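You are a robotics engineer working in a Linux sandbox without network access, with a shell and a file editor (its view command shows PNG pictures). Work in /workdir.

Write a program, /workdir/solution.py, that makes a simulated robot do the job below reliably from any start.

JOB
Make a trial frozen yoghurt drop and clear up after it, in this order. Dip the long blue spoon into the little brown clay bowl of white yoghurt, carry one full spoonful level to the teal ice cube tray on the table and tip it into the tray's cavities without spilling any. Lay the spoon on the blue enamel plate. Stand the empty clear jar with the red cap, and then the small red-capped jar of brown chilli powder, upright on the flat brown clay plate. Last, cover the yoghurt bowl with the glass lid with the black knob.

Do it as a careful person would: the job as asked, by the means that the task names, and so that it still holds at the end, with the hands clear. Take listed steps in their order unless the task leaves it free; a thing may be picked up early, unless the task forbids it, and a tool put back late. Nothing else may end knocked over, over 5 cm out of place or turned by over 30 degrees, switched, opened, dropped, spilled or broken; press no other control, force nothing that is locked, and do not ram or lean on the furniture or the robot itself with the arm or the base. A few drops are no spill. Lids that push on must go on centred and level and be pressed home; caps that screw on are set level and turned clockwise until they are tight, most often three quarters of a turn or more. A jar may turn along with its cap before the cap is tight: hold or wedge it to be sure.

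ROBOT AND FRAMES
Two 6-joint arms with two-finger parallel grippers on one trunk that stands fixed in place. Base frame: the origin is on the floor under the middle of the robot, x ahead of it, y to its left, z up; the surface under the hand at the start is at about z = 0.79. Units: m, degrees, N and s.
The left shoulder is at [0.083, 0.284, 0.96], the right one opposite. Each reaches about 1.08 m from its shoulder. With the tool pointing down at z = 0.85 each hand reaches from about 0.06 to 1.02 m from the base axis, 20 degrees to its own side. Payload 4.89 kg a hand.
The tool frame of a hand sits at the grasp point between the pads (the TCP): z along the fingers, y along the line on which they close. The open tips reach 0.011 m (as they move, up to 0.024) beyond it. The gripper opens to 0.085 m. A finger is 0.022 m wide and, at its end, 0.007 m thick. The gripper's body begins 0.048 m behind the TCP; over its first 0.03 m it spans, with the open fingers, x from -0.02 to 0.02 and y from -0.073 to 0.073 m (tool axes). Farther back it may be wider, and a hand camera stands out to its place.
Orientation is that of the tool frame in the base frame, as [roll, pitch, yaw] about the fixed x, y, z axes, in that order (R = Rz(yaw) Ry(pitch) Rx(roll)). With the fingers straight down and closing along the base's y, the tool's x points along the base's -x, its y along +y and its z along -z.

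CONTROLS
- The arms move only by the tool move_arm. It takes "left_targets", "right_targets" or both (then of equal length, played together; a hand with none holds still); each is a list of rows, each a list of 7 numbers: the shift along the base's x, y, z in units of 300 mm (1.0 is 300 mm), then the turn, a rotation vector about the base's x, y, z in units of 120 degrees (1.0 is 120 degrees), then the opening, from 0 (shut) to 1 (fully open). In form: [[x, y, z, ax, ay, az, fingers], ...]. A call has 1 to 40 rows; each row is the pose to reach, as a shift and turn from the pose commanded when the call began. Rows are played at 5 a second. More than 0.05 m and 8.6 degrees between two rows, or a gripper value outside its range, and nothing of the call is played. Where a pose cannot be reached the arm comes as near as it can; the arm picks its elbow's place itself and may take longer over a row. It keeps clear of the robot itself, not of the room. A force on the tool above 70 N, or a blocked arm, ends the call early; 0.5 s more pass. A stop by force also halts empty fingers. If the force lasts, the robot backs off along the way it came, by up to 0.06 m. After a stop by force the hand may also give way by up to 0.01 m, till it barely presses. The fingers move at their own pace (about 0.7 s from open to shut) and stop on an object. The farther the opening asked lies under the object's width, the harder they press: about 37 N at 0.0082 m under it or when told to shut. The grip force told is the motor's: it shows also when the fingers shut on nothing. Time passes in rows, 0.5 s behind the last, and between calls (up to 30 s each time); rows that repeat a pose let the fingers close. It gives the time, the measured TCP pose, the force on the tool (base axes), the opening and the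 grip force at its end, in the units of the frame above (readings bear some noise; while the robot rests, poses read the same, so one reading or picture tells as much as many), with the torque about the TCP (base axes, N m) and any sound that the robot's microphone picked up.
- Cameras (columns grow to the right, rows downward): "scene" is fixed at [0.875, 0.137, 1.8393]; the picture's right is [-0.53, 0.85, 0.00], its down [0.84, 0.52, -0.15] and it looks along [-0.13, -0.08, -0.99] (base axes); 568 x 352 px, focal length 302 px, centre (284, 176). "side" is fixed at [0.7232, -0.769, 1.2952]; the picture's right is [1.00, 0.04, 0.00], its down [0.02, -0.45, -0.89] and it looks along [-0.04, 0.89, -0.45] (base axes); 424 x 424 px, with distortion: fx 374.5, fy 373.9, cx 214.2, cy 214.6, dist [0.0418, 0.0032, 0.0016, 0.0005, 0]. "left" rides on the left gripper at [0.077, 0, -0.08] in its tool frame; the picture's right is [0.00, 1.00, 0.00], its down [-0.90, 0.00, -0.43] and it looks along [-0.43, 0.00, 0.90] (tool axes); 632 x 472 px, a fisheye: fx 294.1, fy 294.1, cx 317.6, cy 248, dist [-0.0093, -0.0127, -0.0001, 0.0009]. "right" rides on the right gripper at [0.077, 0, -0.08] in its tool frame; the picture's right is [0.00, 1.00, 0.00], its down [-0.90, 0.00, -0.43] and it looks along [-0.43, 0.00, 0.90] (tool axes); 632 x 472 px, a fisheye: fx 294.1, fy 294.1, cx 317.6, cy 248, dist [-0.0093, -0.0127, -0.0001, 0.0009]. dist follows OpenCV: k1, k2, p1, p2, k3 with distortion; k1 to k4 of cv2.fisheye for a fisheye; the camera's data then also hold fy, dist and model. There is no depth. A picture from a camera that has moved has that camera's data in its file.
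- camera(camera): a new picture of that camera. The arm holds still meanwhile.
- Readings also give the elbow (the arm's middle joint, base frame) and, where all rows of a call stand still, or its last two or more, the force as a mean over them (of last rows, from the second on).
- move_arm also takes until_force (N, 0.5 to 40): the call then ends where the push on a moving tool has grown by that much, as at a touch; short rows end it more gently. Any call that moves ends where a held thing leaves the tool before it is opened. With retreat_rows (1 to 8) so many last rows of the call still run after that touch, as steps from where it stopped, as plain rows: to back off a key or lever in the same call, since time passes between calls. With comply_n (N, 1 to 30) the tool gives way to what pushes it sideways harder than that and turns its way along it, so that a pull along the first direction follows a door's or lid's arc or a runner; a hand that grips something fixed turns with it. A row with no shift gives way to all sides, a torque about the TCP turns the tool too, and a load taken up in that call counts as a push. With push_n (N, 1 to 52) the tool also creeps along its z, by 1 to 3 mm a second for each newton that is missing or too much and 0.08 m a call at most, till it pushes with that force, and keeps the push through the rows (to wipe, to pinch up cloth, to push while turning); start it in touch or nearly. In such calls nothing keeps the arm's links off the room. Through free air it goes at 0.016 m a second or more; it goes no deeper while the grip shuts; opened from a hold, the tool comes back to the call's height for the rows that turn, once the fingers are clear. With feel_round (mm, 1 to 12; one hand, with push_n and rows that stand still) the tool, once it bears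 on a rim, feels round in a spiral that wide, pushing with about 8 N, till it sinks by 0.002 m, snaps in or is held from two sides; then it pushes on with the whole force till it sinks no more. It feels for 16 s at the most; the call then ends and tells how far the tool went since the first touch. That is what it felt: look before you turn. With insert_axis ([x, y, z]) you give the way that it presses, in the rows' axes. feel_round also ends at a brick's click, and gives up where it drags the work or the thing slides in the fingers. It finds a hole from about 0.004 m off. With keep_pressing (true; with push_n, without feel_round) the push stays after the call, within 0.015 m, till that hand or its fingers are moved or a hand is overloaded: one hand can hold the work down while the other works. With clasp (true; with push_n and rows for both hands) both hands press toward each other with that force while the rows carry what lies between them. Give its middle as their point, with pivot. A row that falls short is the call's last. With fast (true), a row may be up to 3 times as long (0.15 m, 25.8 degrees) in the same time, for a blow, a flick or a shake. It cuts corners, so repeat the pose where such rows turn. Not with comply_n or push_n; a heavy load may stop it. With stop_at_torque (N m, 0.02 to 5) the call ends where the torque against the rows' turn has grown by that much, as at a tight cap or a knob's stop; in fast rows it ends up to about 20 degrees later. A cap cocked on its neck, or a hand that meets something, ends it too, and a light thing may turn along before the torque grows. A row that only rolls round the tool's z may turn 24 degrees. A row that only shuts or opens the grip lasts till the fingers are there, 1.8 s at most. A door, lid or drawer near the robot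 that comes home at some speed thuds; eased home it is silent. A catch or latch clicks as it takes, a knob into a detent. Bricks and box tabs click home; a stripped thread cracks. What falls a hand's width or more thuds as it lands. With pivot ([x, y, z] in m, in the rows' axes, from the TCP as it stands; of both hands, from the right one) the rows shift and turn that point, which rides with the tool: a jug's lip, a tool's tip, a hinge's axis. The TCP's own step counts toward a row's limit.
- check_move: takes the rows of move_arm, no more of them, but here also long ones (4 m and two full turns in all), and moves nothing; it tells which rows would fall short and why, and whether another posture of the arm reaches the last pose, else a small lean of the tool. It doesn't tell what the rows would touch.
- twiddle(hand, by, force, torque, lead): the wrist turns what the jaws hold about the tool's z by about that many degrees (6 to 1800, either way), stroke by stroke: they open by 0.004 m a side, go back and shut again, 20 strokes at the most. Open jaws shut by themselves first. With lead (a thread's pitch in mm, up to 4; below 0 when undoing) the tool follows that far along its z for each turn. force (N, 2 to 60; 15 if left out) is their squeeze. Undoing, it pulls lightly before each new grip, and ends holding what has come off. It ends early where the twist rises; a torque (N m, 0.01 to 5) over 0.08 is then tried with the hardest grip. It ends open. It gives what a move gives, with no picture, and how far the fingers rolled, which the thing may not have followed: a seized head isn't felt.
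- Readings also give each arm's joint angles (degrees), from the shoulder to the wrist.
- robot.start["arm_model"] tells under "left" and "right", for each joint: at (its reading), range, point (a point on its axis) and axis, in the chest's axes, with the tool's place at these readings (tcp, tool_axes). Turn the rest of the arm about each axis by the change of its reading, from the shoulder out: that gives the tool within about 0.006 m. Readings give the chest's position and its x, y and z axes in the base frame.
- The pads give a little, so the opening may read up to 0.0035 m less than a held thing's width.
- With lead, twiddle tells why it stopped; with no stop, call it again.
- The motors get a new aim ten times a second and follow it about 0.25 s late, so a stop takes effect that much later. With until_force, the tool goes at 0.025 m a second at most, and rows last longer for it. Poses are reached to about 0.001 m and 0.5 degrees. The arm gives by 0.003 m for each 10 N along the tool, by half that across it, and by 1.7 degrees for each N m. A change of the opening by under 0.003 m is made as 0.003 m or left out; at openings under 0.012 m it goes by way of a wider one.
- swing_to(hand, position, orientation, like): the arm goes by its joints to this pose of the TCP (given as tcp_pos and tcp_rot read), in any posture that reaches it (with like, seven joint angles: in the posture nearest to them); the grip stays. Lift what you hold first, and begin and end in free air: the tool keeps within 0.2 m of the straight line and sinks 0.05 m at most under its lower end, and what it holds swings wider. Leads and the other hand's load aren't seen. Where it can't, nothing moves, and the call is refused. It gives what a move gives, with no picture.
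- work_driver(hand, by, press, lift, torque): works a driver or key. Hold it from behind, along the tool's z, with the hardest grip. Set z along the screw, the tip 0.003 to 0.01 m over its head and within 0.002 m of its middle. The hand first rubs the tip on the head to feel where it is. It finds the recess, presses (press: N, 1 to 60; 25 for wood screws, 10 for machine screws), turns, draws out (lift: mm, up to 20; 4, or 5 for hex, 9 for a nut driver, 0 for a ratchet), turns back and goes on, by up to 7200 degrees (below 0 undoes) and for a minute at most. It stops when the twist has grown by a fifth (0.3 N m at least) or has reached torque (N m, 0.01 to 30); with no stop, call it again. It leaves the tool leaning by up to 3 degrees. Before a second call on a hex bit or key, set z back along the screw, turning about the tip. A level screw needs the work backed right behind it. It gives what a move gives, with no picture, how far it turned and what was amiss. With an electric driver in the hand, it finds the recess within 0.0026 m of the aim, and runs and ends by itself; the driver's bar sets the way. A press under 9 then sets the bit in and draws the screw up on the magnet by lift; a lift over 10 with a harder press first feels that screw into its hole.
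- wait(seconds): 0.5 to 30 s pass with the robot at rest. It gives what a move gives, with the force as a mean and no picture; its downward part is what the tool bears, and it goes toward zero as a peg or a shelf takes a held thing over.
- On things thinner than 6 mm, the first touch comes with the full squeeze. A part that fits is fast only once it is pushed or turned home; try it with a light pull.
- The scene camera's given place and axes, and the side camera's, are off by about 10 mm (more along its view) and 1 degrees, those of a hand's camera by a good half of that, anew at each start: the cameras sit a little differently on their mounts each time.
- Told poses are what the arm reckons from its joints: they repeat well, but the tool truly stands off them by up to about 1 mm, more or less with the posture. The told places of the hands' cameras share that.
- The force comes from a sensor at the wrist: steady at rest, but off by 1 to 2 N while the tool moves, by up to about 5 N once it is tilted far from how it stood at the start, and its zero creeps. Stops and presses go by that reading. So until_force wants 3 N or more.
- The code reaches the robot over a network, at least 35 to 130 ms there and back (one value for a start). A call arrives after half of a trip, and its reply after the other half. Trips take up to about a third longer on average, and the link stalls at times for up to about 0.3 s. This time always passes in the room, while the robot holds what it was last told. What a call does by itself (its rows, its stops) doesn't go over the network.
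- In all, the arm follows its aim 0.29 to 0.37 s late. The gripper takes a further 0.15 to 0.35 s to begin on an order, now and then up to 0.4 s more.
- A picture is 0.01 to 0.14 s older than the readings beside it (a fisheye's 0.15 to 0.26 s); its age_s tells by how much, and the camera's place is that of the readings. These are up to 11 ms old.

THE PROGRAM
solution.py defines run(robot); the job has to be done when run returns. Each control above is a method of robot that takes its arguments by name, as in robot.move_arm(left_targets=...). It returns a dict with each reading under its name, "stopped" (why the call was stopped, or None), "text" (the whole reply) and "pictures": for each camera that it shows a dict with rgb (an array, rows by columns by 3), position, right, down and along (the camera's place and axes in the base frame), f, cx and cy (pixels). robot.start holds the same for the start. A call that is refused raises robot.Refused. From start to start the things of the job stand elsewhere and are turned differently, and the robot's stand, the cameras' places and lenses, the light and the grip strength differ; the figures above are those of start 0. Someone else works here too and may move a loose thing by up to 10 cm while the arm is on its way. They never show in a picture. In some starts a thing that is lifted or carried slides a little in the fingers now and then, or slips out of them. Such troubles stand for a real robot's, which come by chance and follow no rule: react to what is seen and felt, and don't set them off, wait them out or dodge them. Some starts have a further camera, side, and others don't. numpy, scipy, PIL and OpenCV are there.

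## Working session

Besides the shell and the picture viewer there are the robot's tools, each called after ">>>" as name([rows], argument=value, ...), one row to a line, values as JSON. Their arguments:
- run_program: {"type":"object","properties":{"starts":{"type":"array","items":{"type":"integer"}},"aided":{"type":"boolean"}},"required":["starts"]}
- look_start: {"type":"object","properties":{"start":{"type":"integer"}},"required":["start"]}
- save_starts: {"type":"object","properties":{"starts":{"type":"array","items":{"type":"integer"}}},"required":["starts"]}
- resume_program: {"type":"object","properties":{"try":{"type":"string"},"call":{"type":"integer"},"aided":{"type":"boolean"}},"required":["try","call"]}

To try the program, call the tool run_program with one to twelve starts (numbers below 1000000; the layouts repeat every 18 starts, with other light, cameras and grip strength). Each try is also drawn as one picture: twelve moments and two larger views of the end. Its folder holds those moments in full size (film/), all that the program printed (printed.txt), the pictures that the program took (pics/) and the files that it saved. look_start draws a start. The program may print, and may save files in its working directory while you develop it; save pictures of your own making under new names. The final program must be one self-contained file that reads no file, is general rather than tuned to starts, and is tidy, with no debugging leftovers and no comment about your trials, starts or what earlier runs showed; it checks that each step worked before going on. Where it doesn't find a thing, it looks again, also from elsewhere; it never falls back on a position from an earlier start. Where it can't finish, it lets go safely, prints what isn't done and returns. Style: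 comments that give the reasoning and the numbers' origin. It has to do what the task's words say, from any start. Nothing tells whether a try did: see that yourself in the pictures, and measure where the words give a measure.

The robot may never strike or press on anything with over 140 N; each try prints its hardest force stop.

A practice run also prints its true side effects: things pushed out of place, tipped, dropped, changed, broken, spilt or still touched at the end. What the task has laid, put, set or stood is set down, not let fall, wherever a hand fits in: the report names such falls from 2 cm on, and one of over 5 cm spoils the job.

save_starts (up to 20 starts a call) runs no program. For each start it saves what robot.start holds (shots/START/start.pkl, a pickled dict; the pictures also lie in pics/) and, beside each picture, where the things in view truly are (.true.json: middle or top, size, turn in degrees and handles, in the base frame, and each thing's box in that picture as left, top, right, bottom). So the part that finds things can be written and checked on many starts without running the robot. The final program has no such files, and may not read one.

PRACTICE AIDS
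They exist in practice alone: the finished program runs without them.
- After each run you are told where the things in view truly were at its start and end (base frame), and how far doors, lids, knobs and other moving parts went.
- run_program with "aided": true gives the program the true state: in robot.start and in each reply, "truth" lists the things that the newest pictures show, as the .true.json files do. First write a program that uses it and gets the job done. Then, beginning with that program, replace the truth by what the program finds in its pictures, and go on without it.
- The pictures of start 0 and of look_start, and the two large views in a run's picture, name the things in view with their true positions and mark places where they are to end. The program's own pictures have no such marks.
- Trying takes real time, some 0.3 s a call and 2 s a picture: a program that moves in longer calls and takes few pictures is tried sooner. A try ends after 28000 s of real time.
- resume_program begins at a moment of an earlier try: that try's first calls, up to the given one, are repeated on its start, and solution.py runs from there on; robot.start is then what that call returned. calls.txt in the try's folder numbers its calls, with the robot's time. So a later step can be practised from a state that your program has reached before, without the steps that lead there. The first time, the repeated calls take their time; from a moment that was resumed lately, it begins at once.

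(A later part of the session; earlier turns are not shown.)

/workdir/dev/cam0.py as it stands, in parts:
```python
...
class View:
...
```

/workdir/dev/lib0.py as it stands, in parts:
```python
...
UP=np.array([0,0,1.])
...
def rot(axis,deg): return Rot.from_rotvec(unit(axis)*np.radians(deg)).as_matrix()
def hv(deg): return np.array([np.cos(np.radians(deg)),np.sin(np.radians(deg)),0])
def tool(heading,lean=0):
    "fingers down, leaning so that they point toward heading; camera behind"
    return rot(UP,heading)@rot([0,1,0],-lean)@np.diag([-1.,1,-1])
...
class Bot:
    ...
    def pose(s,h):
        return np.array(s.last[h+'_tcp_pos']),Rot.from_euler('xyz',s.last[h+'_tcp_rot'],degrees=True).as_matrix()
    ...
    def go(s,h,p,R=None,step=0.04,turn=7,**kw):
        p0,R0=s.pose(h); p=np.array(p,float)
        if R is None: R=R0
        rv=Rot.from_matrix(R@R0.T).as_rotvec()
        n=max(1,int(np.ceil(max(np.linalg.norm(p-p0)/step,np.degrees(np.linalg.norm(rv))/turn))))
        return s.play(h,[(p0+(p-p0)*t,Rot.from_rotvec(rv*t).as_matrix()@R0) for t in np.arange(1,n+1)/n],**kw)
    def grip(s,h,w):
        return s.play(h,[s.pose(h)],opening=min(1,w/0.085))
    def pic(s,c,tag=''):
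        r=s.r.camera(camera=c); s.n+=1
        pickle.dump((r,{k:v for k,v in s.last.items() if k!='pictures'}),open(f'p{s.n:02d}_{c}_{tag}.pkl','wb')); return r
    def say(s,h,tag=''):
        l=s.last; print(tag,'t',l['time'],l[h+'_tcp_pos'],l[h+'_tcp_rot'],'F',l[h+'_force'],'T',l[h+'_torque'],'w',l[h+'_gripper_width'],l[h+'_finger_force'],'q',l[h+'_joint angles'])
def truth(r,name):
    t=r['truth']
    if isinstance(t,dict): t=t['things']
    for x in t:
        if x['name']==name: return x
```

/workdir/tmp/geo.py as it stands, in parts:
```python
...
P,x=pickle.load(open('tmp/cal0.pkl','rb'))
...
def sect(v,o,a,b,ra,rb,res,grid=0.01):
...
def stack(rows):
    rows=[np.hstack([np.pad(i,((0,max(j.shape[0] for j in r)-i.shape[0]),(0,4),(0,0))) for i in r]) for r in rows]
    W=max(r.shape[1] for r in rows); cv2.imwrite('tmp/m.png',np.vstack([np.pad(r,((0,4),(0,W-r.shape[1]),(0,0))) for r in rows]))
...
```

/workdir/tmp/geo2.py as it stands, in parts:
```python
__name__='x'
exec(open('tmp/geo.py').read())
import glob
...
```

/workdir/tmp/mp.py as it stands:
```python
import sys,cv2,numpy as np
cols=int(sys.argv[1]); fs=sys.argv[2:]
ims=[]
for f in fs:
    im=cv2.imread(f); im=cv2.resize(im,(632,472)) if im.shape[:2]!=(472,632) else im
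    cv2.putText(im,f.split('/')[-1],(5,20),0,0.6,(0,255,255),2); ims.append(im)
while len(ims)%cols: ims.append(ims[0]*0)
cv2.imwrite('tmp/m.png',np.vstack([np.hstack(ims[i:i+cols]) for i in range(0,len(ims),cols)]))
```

View /workdir/tmp/m.png

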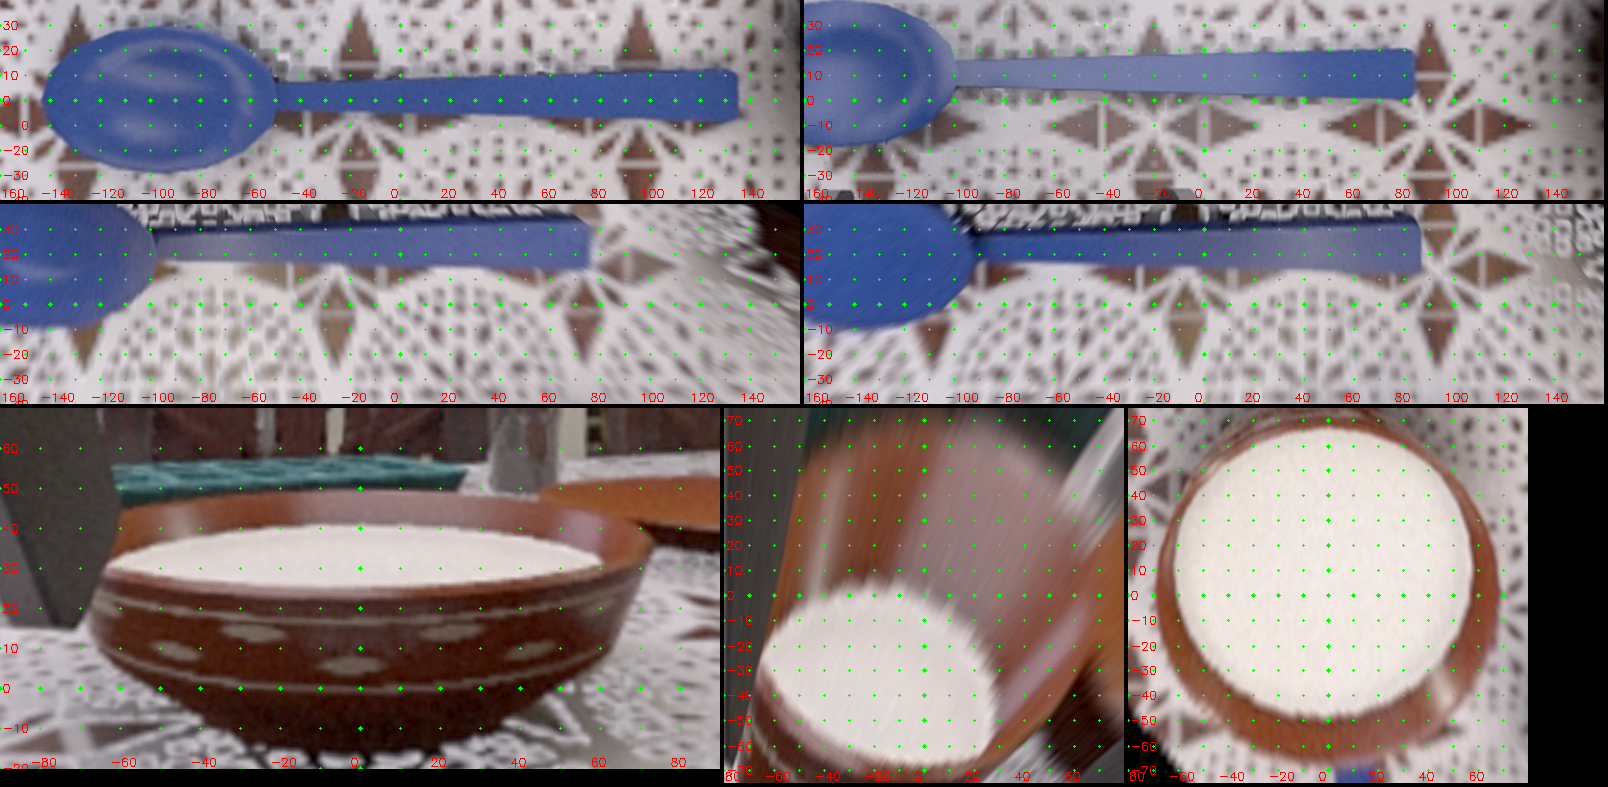

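```bash
cd /workdir; cat > dev/e2.py <<'E'
def run(robot):
    b=Bot(robot); h='left'
    def sp(): return truth(b.last,'enamel spoon')
    b.go('right',[0.45,-0.45,1.08],tool(0))
    b.grip(h,0.04)
    for k in range(3):
        r=b.pic('scene'); s=truth(r,'enamel spoon'); c=np.array(s['centre']); d=hv(s['yaw']); g=c-0.10*d
        for z in (1.0,0.93,0.88,0.85,0.83):
            b.go(h,[g[0],g[1],z],tool(s['yaw'])); print(z,b.last['time'],sp())
        r=b.pic(h,'pre'); s2=truth(r,'enamel spoon')
        if s2 and np.linalg.norm(np.array(s2['centre'])-c)<0.003: break
    b.go(h,[g[0],g[1],0.805],tool(s['yaw']),step=0.002,until_force=4); b.say(h,'touch'); print(b.last['text'])
    p,R=b.pose(h)
    b.go(h,p+[0,0,0.002]); b.say(h,'up')
    b.grip(h,0); b.say(h,'grip'); b.pic(h,'held')
    b.go(h,p+[0,0,0.03],step=0.01); b.say(h,'lift');
    b.last=robot.wait(seconds=1); b.say(h,'lift'); print(truth(b.pic(h,'held'),'enamel spoon'))
    b.go(h,p+[0,0,0.12])
    bowl=np.array(truth(b.pic('scene'),'nut bowl')['centre'])
    hd=-60
    b.go(h,[*(bowl-0.2*hv(hd))[:2],0.93],tool(hd)); b.say(h,'over')
    b.go('right',[bowl[0]-0.02,bowl[1]-0.12,0.97],tool(60,15)); b.say('right')
    print(truth(b.pic('right','over'),'enamel spoon'))
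E
cat dev/lib0.py dev/e2.py > solution.py
```

```text
(no output)
```

>>> run_program(starts=[0], aided=true)

```text
start 0: the program ran to its end; ended at 29 s after 21 calls; force stops 0; side effects: enamel spoon is still touched; picture: runs/003_start0/film.png
truly, at the start (base frame, m): enamel spoon middle [0.72, -0.139, 0.793], turned -90.0 degrees; nut bowl middle [0.7, 0.078, 0.811], turned -90.0 degrees; ice cube tray middle [0.72, 0.32, 0.806], turned 0.0 degrees; enamel plate middle [0.918, -0.037, 0.801], turned 89.0 degrees; small jar middle [0.88, -0.24, 0.854], turned -90.0 degrees; clay plate middle [0.97, 0.2, 0.801], turned -90.0 degrees; chilli powder jar middle [0.97, 0.39, 0.844], turned -90.0 degrees; slow cooker lid middle [0.424, 0.063, 0.821], turned -119.0 degrees; small jar cap middle [0.88, -0.24, 0.929], turned -90.0 degrees; chilli powder jar cap middle [0.97, 0.39, 0.909], turned -90.0 degrees
truly, at the end (base frame, m): enamel spoon middle [0.65, 0.164, 0.909], turned -60.0 degrees; nut bowl middle [0.7, 0.078, 0.811], turned -90.0 degrees; ice cube tray middle [0.72, 0.32, 0.806], turned 0.0 degrees; enamel plate middle [0.918, -0.037, 0.801], turned 89.0 degrees; small jar middle [0.88, -0.24, 0.854], turned -90.0 degrees; clay plate middle [0.97, 0.2, 0.801], turned -90.0 degrees; chilli powder jar middle [0.97, 0.39, 0.844], turned -90.0 degrees; slow cooker lid middle [0.424, 0.063, 0.821], turned -119.0 degrees; small jar cap middle [0.88, -0.24, 0.929], turned -90.0 degrees; chilli powder jar cap middle [0.97, 0.39, 0.909], turned -90.0 degrees
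z': [0.79, 0.797]}
STOP stopped in row 12 (left hand): the force on the tool changed by as much as was asked; the commanded pose now lies on the row's line, as far along as the tool got
touch t 15.2 [0.7198, -0.039, 0.8114] [-179.9, 0.0, 89.7] F [0.0, -0.2, 0.2] T [0.04, 0.01, 0.01] w 0.0395 0.1 q [25.2, 52.5, 0.0, 62.4, 114.9, 89.9, -65.1]
time: 15.2
left_tcp_pos: [0.7198, -0.039, 0.8114]
left_tcp_rot: [-179.9, 0.0, 89.7]
left_force: [0.0, -0.2, 0.2]
left_torque: [0.04, 0.01, 0.01]
left_gripper_width: 0.0395
left_finger_force: 0.1
left_joint angles: [25.2, 52.5, 0.0, 62.4, 114.9, 89.9, -65.1]
left_elbow: [0.3622, 0.27, 1.2188]
right_tcp_pos: [0.4501, -0.4497, 1.0802]
right_tcp_rot: [180.0, -0.1, 179.9]
right_force: [0.7, 0.7, 0.6]
right_torque: [-0.08, 0.11, -0.01]
right_gripper_width: 0.0851
right_finger_force: 0.1
right_joint angles: [-24.4, -16.6, 0.0, 113.2, 96.5, 90.0, -24.2]
right_elbow: [-0.0481, -0.363, 1.3669]
left joints allow a turn about the tool's z of: [110.0, -240.0]
chest position: [-0.0, 0.0, 0.9599]
chest axes: [[1.0, 0.0, 0.0], [0.0, 1.0, 0.0], [0.0, 0.0, 1.0]]
stopped in row 12 (left hand): the force on the tool changed by as much as was asked; the commanded pose now lies on the row's line, as far along as the tool got
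up t 16.2 [0.7199, -0.0392, 0.8137] [-180.0, 0.1, 89.7] F [0.5, -0.3, -0.9] T [0.03, 0.08, -0.02] w 0.0395 0.1 q [25.2, 52.3, 0.0, 62.4, 114.8, 89.9, -65.1]
grip t 17.8 [0.7199, -0.0392, 0.8138] [180.0, 0.1, 90.2] F [0.1, -0.2, -0.4] T [0.02, 0.04, -0.01] w 0.0186 36.7 q [25.2, 52.3, 0.0, 62.4, 114.8, 89.9, -64.6]
lift t 19.3 [0.7198, -0.0389, 0.8407] [-180.0, -0.1, 90.2] F [0.5, -0.4, -1.2] T [0.15, 0.09, -0.01] w 0.0186 36.6 q [25.3, 50.7, 0.0, 61.2, 111.8, 90.1, -64.5]
lift t 20.9 [0.7197, -0.0389, 0.8409] [-180.0, -0.1, 90.2] F [0.7, -0.6, -1.5] T [0.19, 0.12, -0.02] w 0.0186 36.6 q [25.3, 50.7, 0.0, 61.2, 111.9, 90.1, -64.5]
{'name': 'enamel spoon', 'centre': [0.72, -0.138, 0.82], 'size': [0.277, 0.051, 0.007], 'yaw': -90.0, 'tilt': 0, 'foot_top_z': [0.816, 0.824]}
over t 24.9 [0.5996, 0.2511, 0.9299] [179.9, -0.1, 119.7] F [0.6, -0.5, -1.4] T [0.15, 0.15, 0.01] w 0.0186 36.7 q [3.8, 15.2, 0.0, 105.2, 120.4, 90.2, -56.5]
 t 28.6 [0.6795, -0.0419, 0.9694] [-179.9, 15.0, -119.9] F [0.2, 0.5, 0.3] T [-0.08, 0.05, 0.03] w 0.0851 0.0 q [17.3, 27.8, 0.0, 85.0, 124.1, 79.9, -41.7]
{'name': 'enamel spoon', 'centre': [0.649, 0.164, 0.909], 'size': [0.277, 0.051, 0.007], 'yaw': -60.0, 'tilt': 0, 'foot_top_z': [0.906, 0.913]}
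```

```bash
cd /workdir; R=runs/003_start0; head -c 1500 $R/printed.txt | cut -c1-100; python3 tmp/mp.py 2 $(ls $R/pics/*.png | grep -v 000_ | grep -v scene)
```

```text
1.0 7.7 {'name': 'enamel spoon', 'centre': [0.72, -0.139, 0.793], 'size': [0.277, 0.051, 0.007], 'ya
0.93 8.9 {'name': 'enamel spoon', 'centre': [0.72, -0.139, 0.793], 'size': [0.277, 0.051, 0.007], 'y
0.88 10.1 {'name': 'enamel spoon', 'centre': [0.72, -0.139, 0.793], 'size': [0.277, 0.051, 0.007], '
0.85 11.1 {'name': 'enamel spoon', 'centre': [0.72, -0.139, 0.793], 'size': [0.277, 0.051, 0.007], '
0.83 12.1 {'name': 'enamel spoon', 'centre': [0.72, -0.139, 0.793], 'size': [0.277, 0.051, 0.007], '
STOP stopped in row 12 (left hand): the force on the tool changed by as much as was asked; the comma
touch t 15.2 [0.7198, -0.039, 0.8114] [-179.9, 0.0, 89.7] F [0.0, -0.2, 0.2] T [0.04, 0.01, 0.01] w 
time: 15.2
left_tcp_pos: [0.7198, -0.039, 0.8114]
left_tcp_rot: [-179.9, 0.0, 89.7]
left_force: [0.0, -0.2, 0.2]
left_torque: [0.04, 0.01, 0.01]
left_gripper_width: 0.0395
left_finger_force: 0.1
left_joint angles: [25.2, 52.5, 0.0, 62.4, 114.9, 89.9, -65.1]
left_elbow: [0.3622, 0.27, 1.2188]
right_tcp_pos: [0.4501, -0.4497, 1.0802]
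right_tcp_rot: [180.0, -0.1, 179.9]
right_force: [0.7, 0.7, 0.6]
right_torque: [
```

View /workdir/tmp/m.png

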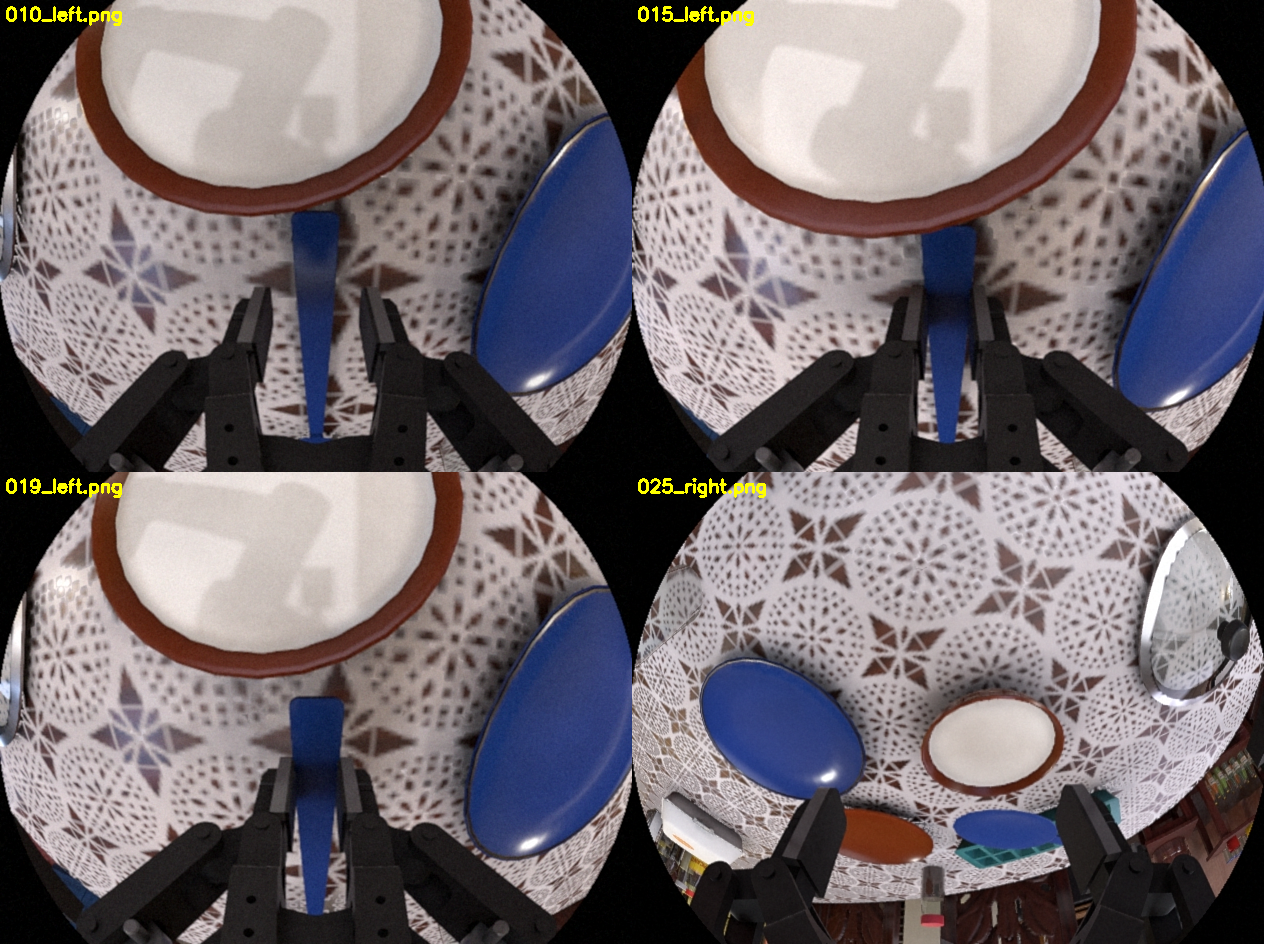

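```bash
cd /workdir; cat >> dev/lib0.py <<'E'
def spoon_tcp(P,hd,pitch,pt=(0.098,0,0.007),g=(-0.10,0,0.0238),roll=0):
    S=rot(UP,hd)@rot([0,1,0],pitch)@rot([1,0,0],roll)
    return np.array(P)+S@(np.array(g)-np.array(pt)),S@np.diag([-1.,1,-1])
E
cat > dev/e3.py <<'E'
def run(robot):
    b=Bot(robot); h='left'; hd=-60; C=np.array([0.70,0.08,0])
    b.go('right',[0.72,-0.0,0.93],tool(70,0))
    for u,z,a,pic in [(0,0.86,20,0),(0,0.838,20,1),(0,0.832,20,1),(0,0.827,20,1),(0,0.823,20,1),(0,0.820,19,1),(0,0.818,19,1),(0.004,0.824,14,0),(0.008,0.828,10,1),(0.008,0.836,5,1),(0.008,0.845,0,1),(0.008,0.86,0,1)]:
        b.go(h,*spoon_tcp(C+u*hv(hd)+z*UP,hd,a),step=0.01,turn=2); b.say(h,str((u,z,a)))
        if pic:
            r=b.pic('right','d'); print('    ',truth(r,'enamel spoon'),truth(r,'nut bowl')['centre'])
E
cat dev/lib0.py dev/e3.py > solution.py
```

```text
(no output)
```

>>> resume_program(try="003_start0", call=21, aided=true)

```text
start 0: the program ran to its end; ended at 47 s after 23 calls; force stops 0; side effects: enamel spoon is still touched; picture: runs/004_start0/film.png
truly, at the start (base frame, m): enamel spoon middle [0.72, -0.139, 0.793], turned -90.0 degrees; nut bowl middle [0.7, 0.078, 0.811], turned -90.0 degrees; ice cube tray middle [0.72, 0.32, 0.806], turned 0.0 degrees; enamel plate middle [0.918, -0.037, 0.801], turned 89.0 degrees; small jar middle [0.88, -0.24, 0.854], turned -90.0 degrees; clay plate middle [0.97, 0.2, 0.801], turned -90.0 degrees; chilli powder jar middle [0.97, 0.39, 0.844], turned -90.0 degrees; slow cooker lid middle [0.424, 0.063, 0.821], turned -119.0 degrees; small jar cap middle [0.88, -0.24, 0.929], turned -90.0 degrees; chilli powder jar cap middle [0.97, 0.39, 0.909], turned -90.0 degrees
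truly, at the end (base frame, m): enamel spoon middle [0.654, 0.158, 0.856], turned -61.0 degrees; nut bowl middle [0.701, 0.077, 0.811], turned -91.0 degrees; ice cube tray middle [0.72, 0.32, 0.806], turned 0.0 degrees; enamel plate middle [0.918, -0.037, 0.801], turned 89.0 degrees; small jar middle [0.88, -0.24, 0.854], turned -90.0 degrees; clay plate middle [0.97, 0.2, 0.801], turned -90.0 degrees; chilli powder jar middle [0.97, 0.39, 0.844], turned -90.0 degrees; slow cooker lid middle [0.424, 0.063, 0.821], turned -119.0 degrees; small jar cap middle [0.88, -0.24, 0.929], turned -90.0 degrees; chilli powder jar cap middle [0.97, 0.39, 0.909], turned -90.0 degrees
9.8] F [2.1, -0.4, -0.6] T [0.09, 0.3, 0.09] w 0.0182 36.4 q [11.3, 26.1, 0.0, 92.0, 104.5, 105.0, -47.1]
     {'name': 'enamel spoon', 'centre': [0.653, 0.162, 0.853], 'size': [0.277, 0.051, 0.007], 'yaw': -60.0, 'tilt': 20, 'foot_top_z': [0.802, 0.904]} [0.7, 0.078, 0.811]
(0, 0.82, 19) t 38.9 [0.6085, 0.2369, 0.9005] [180.0, -19.0, 119.9] F [1.9, 1.3, 1.1] T [0.01, 0.33, 0.16] w 0.0182 36.5 q [11.1, 25.8, 0.0, 93.3, 106.5, 104.2, -47.5]
     {'name': 'enamel spoon', 'centre': [0.652, 0.161, 0.849], 'size': [0.277, 0.051, 0.007], 'yaw': -60.0, 'tilt': 19, 'foot_top_z': [0.801, 0.897]} [0.7, 0.078, 0.811]
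(0, 0.818, 19) t 40.0 [0.6093, 0.2375, 0.8993] [180.0, -18.7, 119.6] F [0.4, 1.3, 2.2] T [-0.13, 0.24, -0.02] w 0.0182 36.4 q [10.9, 25.8, 0.0, 93.6, 107.0, 104.1, -47.9]
     {'name': 'enamel spoon', 'centre': [0.653, 0.162, 0.848], 'size': [0.277, 0.051, 0.007], 'yaw': -60.0, 'tilt': 19, 'foot_top_z': [0.801, 0.896]} [0.7, 0.077, 0.811]
(0.004, 0.824, 14) t 41.5 [0.6083, 0.239, 0.8871] [-179.9, -14.4, 120.4] F [1.7, 0.0, -0.5] T [0.06, 0.24, 0.06] w 0.0182 36.7 q [9.5, 24.8, 0.0, 97.2, 112.6, 101.0, -49.2]
(0.008, 0.828, 10) t 42.9 [0.6078, 0.2397, 0.8792] [179.9, -10.0, 120.1] F [1.0, -0.3, -0.8] T [0.11, 0.2, 0.02] w 0.0182 36.8 q [8.1, 23.6, 0.0, 100.7, 118.1, 97.9, -51.3]
     {'name': 'enamel spoon', 'centre': [0.656, 0.158, 0.842], 'size': [0.277, 0.051, 0.007], 'yaw': -60.0, 'tilt': 10, 'foot_top_z': [0.815, 0.869]} [0.701, 0.077, 0.811]
(0.008, 0.836, 5) t 44.5 [0.6062, 0.2424, 0.8695] [-179.7, -4.9, 120.1] F [1.2, -0.5, -1.1] T [0.16, 0.22, 0.03] w 0.0182 36.7 q [6.2, 22.5, 0.0, 104.6, 123.9, 93.7, -53.7]
     {'name': 'enamel spoon', 'centre': [0.655, 0.158, 0.841], 'size': [0.277, 0.051, 0.007], 'yaw': -60.0, 'tilt': 5, 'foot_top_z': [0.826, 0.856]} [0.701, 0.077, 0.811]
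(0.008, 0.845, 0) t 46.0 [0.6048, 0.2443, 0.8622] [179.6, 0.0, 120.1] F [0.4, -0.4, -0.9] T [0.15, 0.1, 0.02] w 0.0182 36.9 q [4.5, 21.4, 0.0, 108.6, 130.3, 90.3, -55.5]
     {'name': 'enamel spoon', 'centre': [0.655, 0.158, 0.842], 'size': [0.277, 0.051, 0.007], 'yaw': -60.0, 'tilt': 1, 'foot_top_z': [0.838, 0.846]} [0.701, 0.077, 0.811]
(0.008, 0.86, 0) t 47.3 [0.605, 0.2447, 0.8766] [-179.9, -0.2, 119.6] F [0.4, -0.2, -1.2] T [0.12, 0.12, -0.01] w 0.0182 36.7 q [4.3, 20.3, 0.0, 107.4, 127.5, 90.1, -56.1]
     {'name': 'enamel spoon', 'centre': [0.654, 0.158, 0.856], 'size': [0.277, 0.051, 0.007], 'yaw': -61.0, 'tilt': 0, 'foot_top_z': [0.853, 0.86]} [0.701, 0.077, 0.811]
```

```bash
cd /workdir; R=$(ls -d runs/* | tail -1); echo $R; sed 's/ q \[.*//; s/.size.*yaw/yaw/' $R/printed.txt; python3 tmp/mp.py 3 $(ls $R/pics/*.png | grep -v 000_ | grep -v scene | tail -9)
```

```text
runs/004_start0
(0, 0.86, 20) t 33.1 [0.6095, 0.236, 0.944] [-179.9, -20.1, 119.8] F [2.2, 0.3, -1.1] T [0.04, 0.32, 0.12] w 0.0182 37.1
(0, 0.838, 20) t 34.5 [0.6097, 0.2361, 0.9212] [-179.9, -20.1, 119.8] F [2.1, -0.1, -0.6] T [0.08, 0.28, 0.09] w 0.0182 37.3
     {'name': 'enamel spoon', 'centre': [0.653, 0.162, 0.868], yaw': -60.0, 'tilt': 20, 'foot_top_z': [0.817, 0.919]} [0.7, 0.078, 0.811]
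(0, 0.832, 20) t 35.6 [0.6093, 0.2365, 0.9155] [179.5, -19.8, 120.5] F [2.4, -0.2, 0.1] T [0.07, 0.32, 0.11] w 0.0182 36.9
     {'name': 'enamel spoon', 'centre': [0.654, 0.162, 0.863], yaw': -60.0, 'tilt': 20, 'foot_top_z': [0.812, 0.913]} [0.7, 0.078, 0.811]
(0, 0.827, 20) t 36.7 [0.6104, 0.2359, 0.9105] [-179.9, -19.9, 120.3] F [2.6, -0.5, -0.3] T [0.12, 0.36, 0.12] w 0.0182 36.6
     {'name': 'enamel spoon', 'centre': [0.654, 0.162, 0.858], yaw': -60.0, 'tilt': 20, 'foot_top_z': [0.807, 0.908]} [0.7, 0.078, 0.811]
(0, 0.823, 20) t 37.8 [0.6099, 0.2369, 0.9065] [-180.0, -20.1, 119.8] F [2.1, -0.4, -0.6] T [0.09, 0.3, 0.09] w 0.0182 36.4
     {'name': 'enamel spoon', 'centre': [0.653, 0.162, 0.853], yaw': -60.0, 'tilt': 20, 'foot_top_z': [0.802, 0.904]} [0.7, 0.078, 0.811]
(0, 0.82, 19) t 38.9 [0.6085, 0.2369, 0.9005] [180.0, -19.0, 119.9] F [1.9, 1.3, 1.1] T [0.01, 0.33, 0.16] w 0.0182 36.5
     {'name': 'enamel spoon', 'centre': [0.652, 0.161, 0.849], yaw': -60.0, 'tilt': 19, 'foot_top_z': [0.801, 0.897]} [0.7, 0.078, 0.811]
(0, 0.818, 19) t 40.0 [0.6093, 0.2375, 0.8993] [180.0, -18.7, 119.6] F [0.4, 1.3, 2.2] T [-0.13, 0.24, -0.02] w 0.0182 36.4
     {'name': 'enamel spoon', 'centre': [0.653, 0.162, 0.848], yaw': -60.0, 'tilt': 19, 'foot_top_z': [0.801, 0.896]} [0.7, 0.077, 0.811]
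(0.004, 0.824, 14) t 41.5 [0.6083, 0.239, 0.8871] [-179.9, -14.4, 120.4] F [1.7, 0.0, -0.5] T [0.06, 0.24, 0.06] w 0.0182 36.7
(0.008, 0.828, 10) t 42.9 [0.6078, 0.2397, 0.8792] [179.9, -10.0, 120.1] F [1.0, -0.3, -0.8] T [0.11, 0.2, 0.02] w 0.0182 36.8
     {'name': 'enamel spoon', 'centre': [0.656, 0.158, 0.842], yaw': -60.0, 'tilt': 10, 'foot_top_z': [0.815, 0.869]} [0.701, 0.077, 0.811]
(0.008, 0.836, 5) t 44.5 [0.6062, 0.2424, 0.8695] [-179.7, -4.9, 120.1] F [1.2, -0.5, -1.1] T [0.16, 0.22, 0.03] w 0.0182 36.7
     {'name': 'enamel spoon', 'centre': [0.655, 0.158, 0.841], yaw': -60.0, 'tilt': 5, 'foot_top_z': [0.826, 0.856]} [0.701, 0.077, 0.811]
(0.008, 0.845, 0) t 46.0 [0.6048, 0.2443, 0.8622] [179.6, 0.0, 120.1] F [0.4, -0.4, -0.9] T [0.15, 0.1, 0.02] w 0.0182 36.9
     {'name': 'enamel spoon', 'centre': [0.655, 0.158, 0.842], yaw': -60.0, 'tilt': 1, 'foot_top_z': [0.838, 0.846]} [0.701, 0.077, 0.811]
(0.008, 0.86, 0) t 47.3 [0.605, 0.2447, 0.8766] [-179.9, -0.2, 119.6] F [0.4, -0.2, -1.2] T [0.12, 0.12, -0.01] w 0.0182 36.7
     {'name': 'enamel spoon', 'centre': [0.654, 0.158, 0.856], yaw': -61.0, 'tilt': 0, 'foot_top_z': [0.853, 0.86]} [0.701, 0.077, 0.811]
```

View /workdir/tmp/m.png

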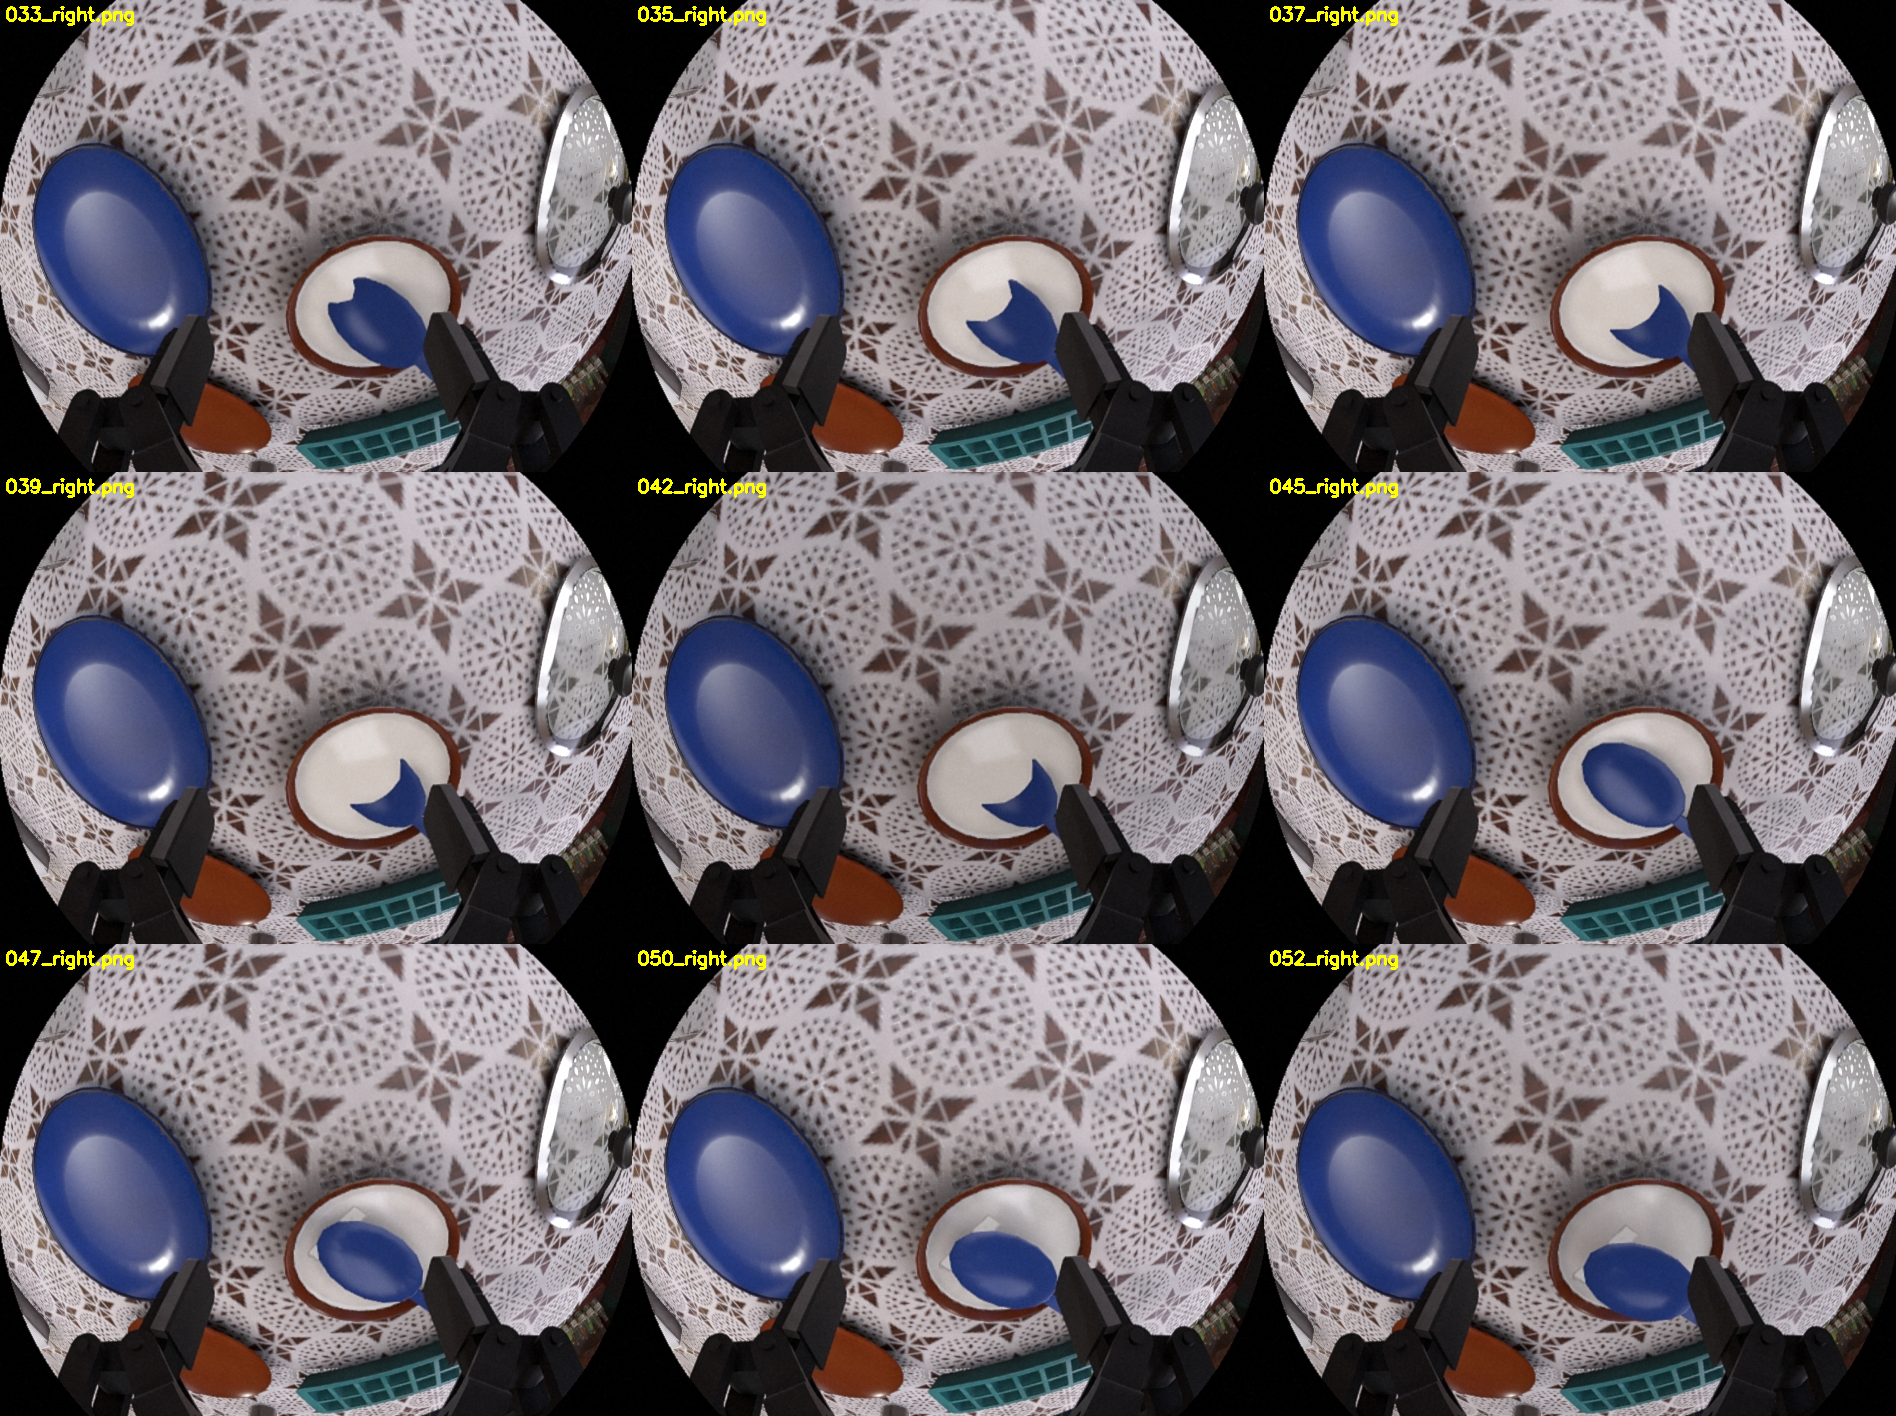

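```bash
cd /workdir; cat > tmp/geo3.py <<'E'
__name__='x'
exec(open('tmp/geo.py').read())
import glob,sys
exec(open('dev/lib0.py').read())
ims=[]
for f in sys.argv[2:]:
    r,l=pickle.load(open(f,'rb')); h=list(r['pictures'])[0]; v=View(r['pictures'][h],x[:6] if h=='left' else x[6:12])
    R=Rot.from_euler('xyz',l['left_tcp_rot'],degrees=True).as_matrix(); S=R@np.diag([-1.,1,-1]); o=np.array(l['left_tcp_pos'])+S@np.array([0.1,0,-0.0238+0.004])
    im=sect(v,o,S[:,0],S[:,1],(0.03,0.17),(-0.045,0.045),0.0003); cv2.putText(im,f.split('/')[-1],(40,15),0,0.5,(0,0,0),2); ims.append(im)
n=int(sys.argv[1]); stack([ims[i:i+n] for i in range(0,len(ims),n)])
E
python3 tmp/geo3.py 2 runs/004_start0/p{07,08,09,10}*
```

```text
(no output)
```

View /workdir/tmp/m.png

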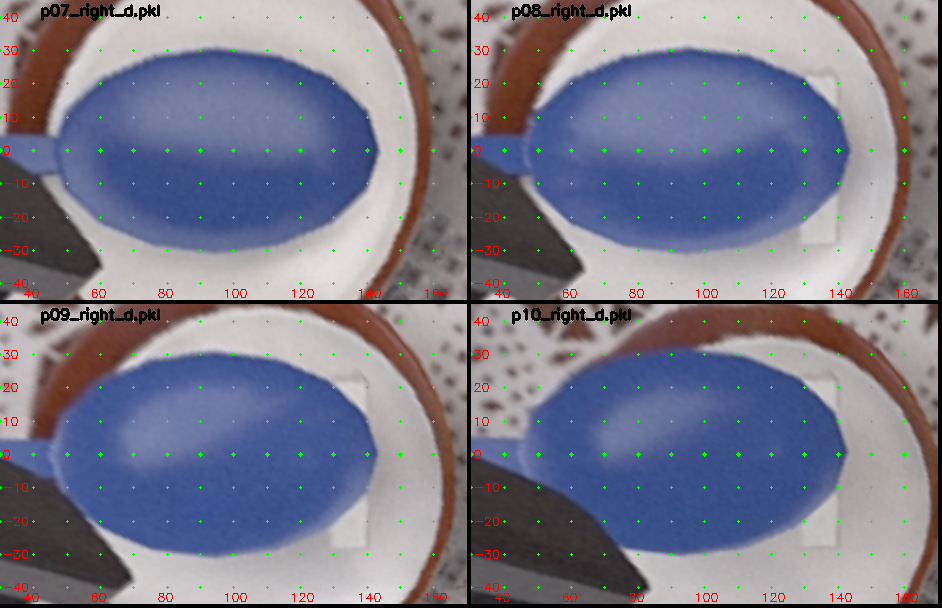

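```bash
cd /workdir; cat > dev/e4.py <<'E'
def run(robot):
    b=Bot(robot); h='left'; hd=-60; C=np.array([0.70,0.08,0]); TIP=(0.139,0,0.005)
    b.go('right',[0.68,-0.08,0.97],tool(70,20))
    b.go(h,*spoon_tcp([0.68,0.08,0.92],-40,0,TIP),step=0.01,turn=2)
    b.go('right',[0.675,0.045,0.955],tool(50,30)); b.last=robot.wait(seconds=0.5); b.pic('right','side')
    b.go('right',[0.655,0.03,0.935],tool(50,45)); b.last=robot.wait(seconds=0.5); b.pic('right','side')
    cav=np.array([0.72-0.0705,0.32-0.0225,0.835])
    b.go(h,*spoon_tcp(cav+[0,0,0.03],-40,0,TIP),step=0.01,turn=2)
    b.go(h,*spoon_tcp(cav,-40,0,TIP),step=0.01,turn=2)
    b.go('right',[0.66,0.20,0.93],tool(70,20)); b.say('right');
    for a in (0,5,10,15,20,25,30,40,50,60):
        b.go(h,*spoon_tcp(cav,-40,a,TIP),step=0.01,turn=2); b.say(h,str(a)); b.last=robot.wait(seconds=1)
        r=b.pic('right','d')
    print(r['truth'])
    b.go('right',[0.6,-0.1,1.0],tool(30,0))
    b.go(h,*spoon_tcp(cav+[0,0,0.08],-40,30,TIP))
    b.go(h,[0.69,0.29,0.88],tool(-20,0)); b.pic(h); b.pic('scene')
E
cat dev/lib0.py dev/e4.py > solution.py; tail -2 runs/004_start0/calls.txt
```

```text
43 47.3 s move_arm
44 47.4 s camera
```

>>> resume_program(try="004_start0", call=44, aided=true)

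```text
start 0: the program ran to its end; ended at 106 s after 46 calls; force stops 0; side effects: enamel spoon is still touched; picture: runs/005_start0/film.png
truly, at the start (base frame, m): enamel spoon middle [0.72, -0.139, 0.793], turned -90.0 degrees; nut bowl middle [0.7, 0.078, 0.811], turned -90.0 degrees; ice cube tray middle [0.72, 0.32, 0.806], turned 0.0 degrees; enamel plate middle [0.918, -0.037, 0.801], turned 89.0 degrees; small jar middle [0.88, -0.24, 0.854], turned -90.0 degrees; clay plate middle [0.97, 0.2, 0.801], turned -90.0 degrees; chilli powder jar middle [0.97, 0.39, 0.844], turned -90.0 degrees; slow cooker lid middle [0.424, 0.063, 0.821], turned -119.0 degrees; small jar cap middle [0.88, -0.24, 0.929], turned -90.0 degrees; chilli powder jar cap middle [0.97, 0.39, 0.909], turned -90.0 degrees
truly, at the end (base frame, m): enamel spoon middle [0.783, 0.257, 0.86], turned -20.0 degrees; nut bowl middle [0.701, 0.077, 0.811], turned -91.0 degrees; ice cube tray middle [0.72, 0.32, 0.806], turned 0.0 degrees; enamel plate middle [0.918, -0.037, 0.801], turned 89.0 degrees; small jar middle [0.88, -0.24, 0.854], turned -90.0 degrees; clay plate middle [0.97, 0.2, 0.801], turned -90.0 degrees; chilli powder jar middle [0.97, 0.39, 0.844], turned -90.0 degrees; slow cooker lid middle [0.424, 0.063, 0.821], turned -119.0 degrees; chilli powder jar cap middle [0.97, 0.39, 0.909], turned -90.0 degrees; small jar cap middle [0.88, -0.24, 0.929], turned -90.0 degrees
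, 0.01] w 0.0182 36.5 q [-17.5, 2.0, 0.0, 126.1, 122.7, 98.5, -57.1]
15 t 77.1 [0.4774, 0.4428, 0.9152] [-179.8, -15.1, 139.9] F [1.3, -0.4, -1.2] T [0.12, 0.26, 0.02] w 0.0182 36.6 q [-14.6, 3.1, 0.0, 121.0, 115.1, 102.2, -53.7]
20 t 80.2 [0.4822, 0.4378, 0.9337] [-179.9, -20.0, 139.9] F [1.8, 0.0, -0.8] T [0.05, 0.28, 0.05] w 0.0182 36.8 q [-11.8, 4.6, 0.0, 116.2, 108.0, 105.6, -50.2]
25 t 83.3 [0.4898, 0.4317, 0.953] [179.9, -24.8, 139.9] F [1.5, 0.4, -0.7] T [-0.02, 0.24, 0.09] w 0.0182 36.8 q [-9.1, 6.5, 0.0, 110.9, 100.8, 108.5, -46.5]
30 t 86.4 [0.4979, 0.4245, 0.9706] [179.9, -30.1, 139.9] F [2.6, 0.5, -0.5] T [-0.03, 0.34, 0.16] w 0.0182 37.2 q [-6.5, 9.3, 0.0, 105.2, 92.9, 111.5, -42.5]
40 t 89.9 [0.5191, 0.4072, 1.0033] [179.9, -40.2, 140.5] F [3.1, 0.4, 0.2] T [-0.07, 0.29, 0.21] w 0.0182 36.8 q [-2.2, 16.2, 0.0, 92.6, 76.7, 115.5, -34.2]
50 t 93.4 [0.5429, 0.3866, 1.0296] [-179.7, -49.8, 139.5] F [2.7, 0.6, 0.7] T [-0.15, 0.15, 0.26] w 0.0182 37.3 q [1.7, 24.3, 0.0, 79.6, 60.9, 118.3, -27.3]
60 t 97.1 [0.5706, 0.364, 1.0516] [179.3, -60.1, 140.6] F [3.9, 0.4, 1.1] T [-0.19, 0.09, 0.35] w 0.0182 36.9 q [4.8, 34.2, 0.0, 64.2, 43.6, 120.1, -19.1]
[{'name': 'enamel spoon', 'centre': [0.595, 0.345, 0.955], 'size': [0.277, 0.051, 0.007], 'yaw': -39.0, 'tilt': 60, 'foot_top_z': [0.834, 1.077]}, {'name': 'nut bowl', 'centre': [0.701, 0.077, 0.811], 'size': [0.136, 0.138, 0.041], 'yaw': -91.0, 'tilt': 0, 'foot_top_z': [0.79, 0.831]}, {'name': 'ice cube tray', 'centre': [0.72, 0.32, 0.806], 'size': [0.27, 0.105, 0.032], 'yaw': 0.0, 'tilt': 0, 'foot_top_z': [0.79, 0.822]}, {'name': 'enamel plate', 'centre': [0.918, -0.037, 0.801], 'size': [0.23, 0.23, 0.021], 'yaw': 89.0, 'tilt': 0, 'foot_top_z': [0.79, 0.811]}, {'name': 'small jar', 'centre': [0.88, -0.24, 0.854], 'size':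 [0.068, 0.068, 0.129], 'yaw': -90.0, 'tilt': 0, 'foot_top_z': [0.79, 0.919]}, {'name': 'clay plate', 'centre': [0.97, 0.2, 0.801], 'size': [0.21, 0.21, 0.021], 'yaw': -90.0, 'tilt': 0, 'foot_top_z': [0.79, 0.811]}, {'name': 'chilli powder jar', 'centre': [0.97, 0.39, 0.844], 'size': [0.05, 0.05, 0.109], 'yaw': -90.0, 'tilt': 0, 'foot_top_z': [0.79, 0.899]}, {'name': 'slow cooker lid', 'centre': [0.424, 0.063, 0.821], 'size': [0.23, 0.191, 0.063], 'yaw': -119.0, 'tilt': 0, 'foot_top_z': [0.79, 0.853], 'handles': [[0.424, 0.063, 0.845]]}, {'name': 'chilli powder jar cap', 'centre': [0.97, 0.39, 0.909], 'size': [0.046, 0.044, 0.02], 'yaw': -90.0, 'tilt': 0, 'foot_top_z': [0.899, 0.919]}]
```

```bash
cd /workdir; R=$(ls -d runs/* | tail -1); echo $R; python3 - <<E
import cv2,glob,numpy as np
fs=[f for f in sorted(glob.glob('$R/pics/*.png')) if 'scene' not in f and 'side' not in f][-13:]
ims=[cv2.imread(f)[130:430,130:530] for f in fs]
for f,i in zip(fs,ims): cv2.putText(i,f.split('/')[-1],(5,20),0,0.6,(0,0,255),2)
while len(ims)%4: ims.append(ims[0]*0)
cv2.imwrite('tmp/m.png',np.vstack([np.hstack(ims[i:i+4]) for i in range(0,len(ims),4)]))
E
```

```text
runs/005_start0
```

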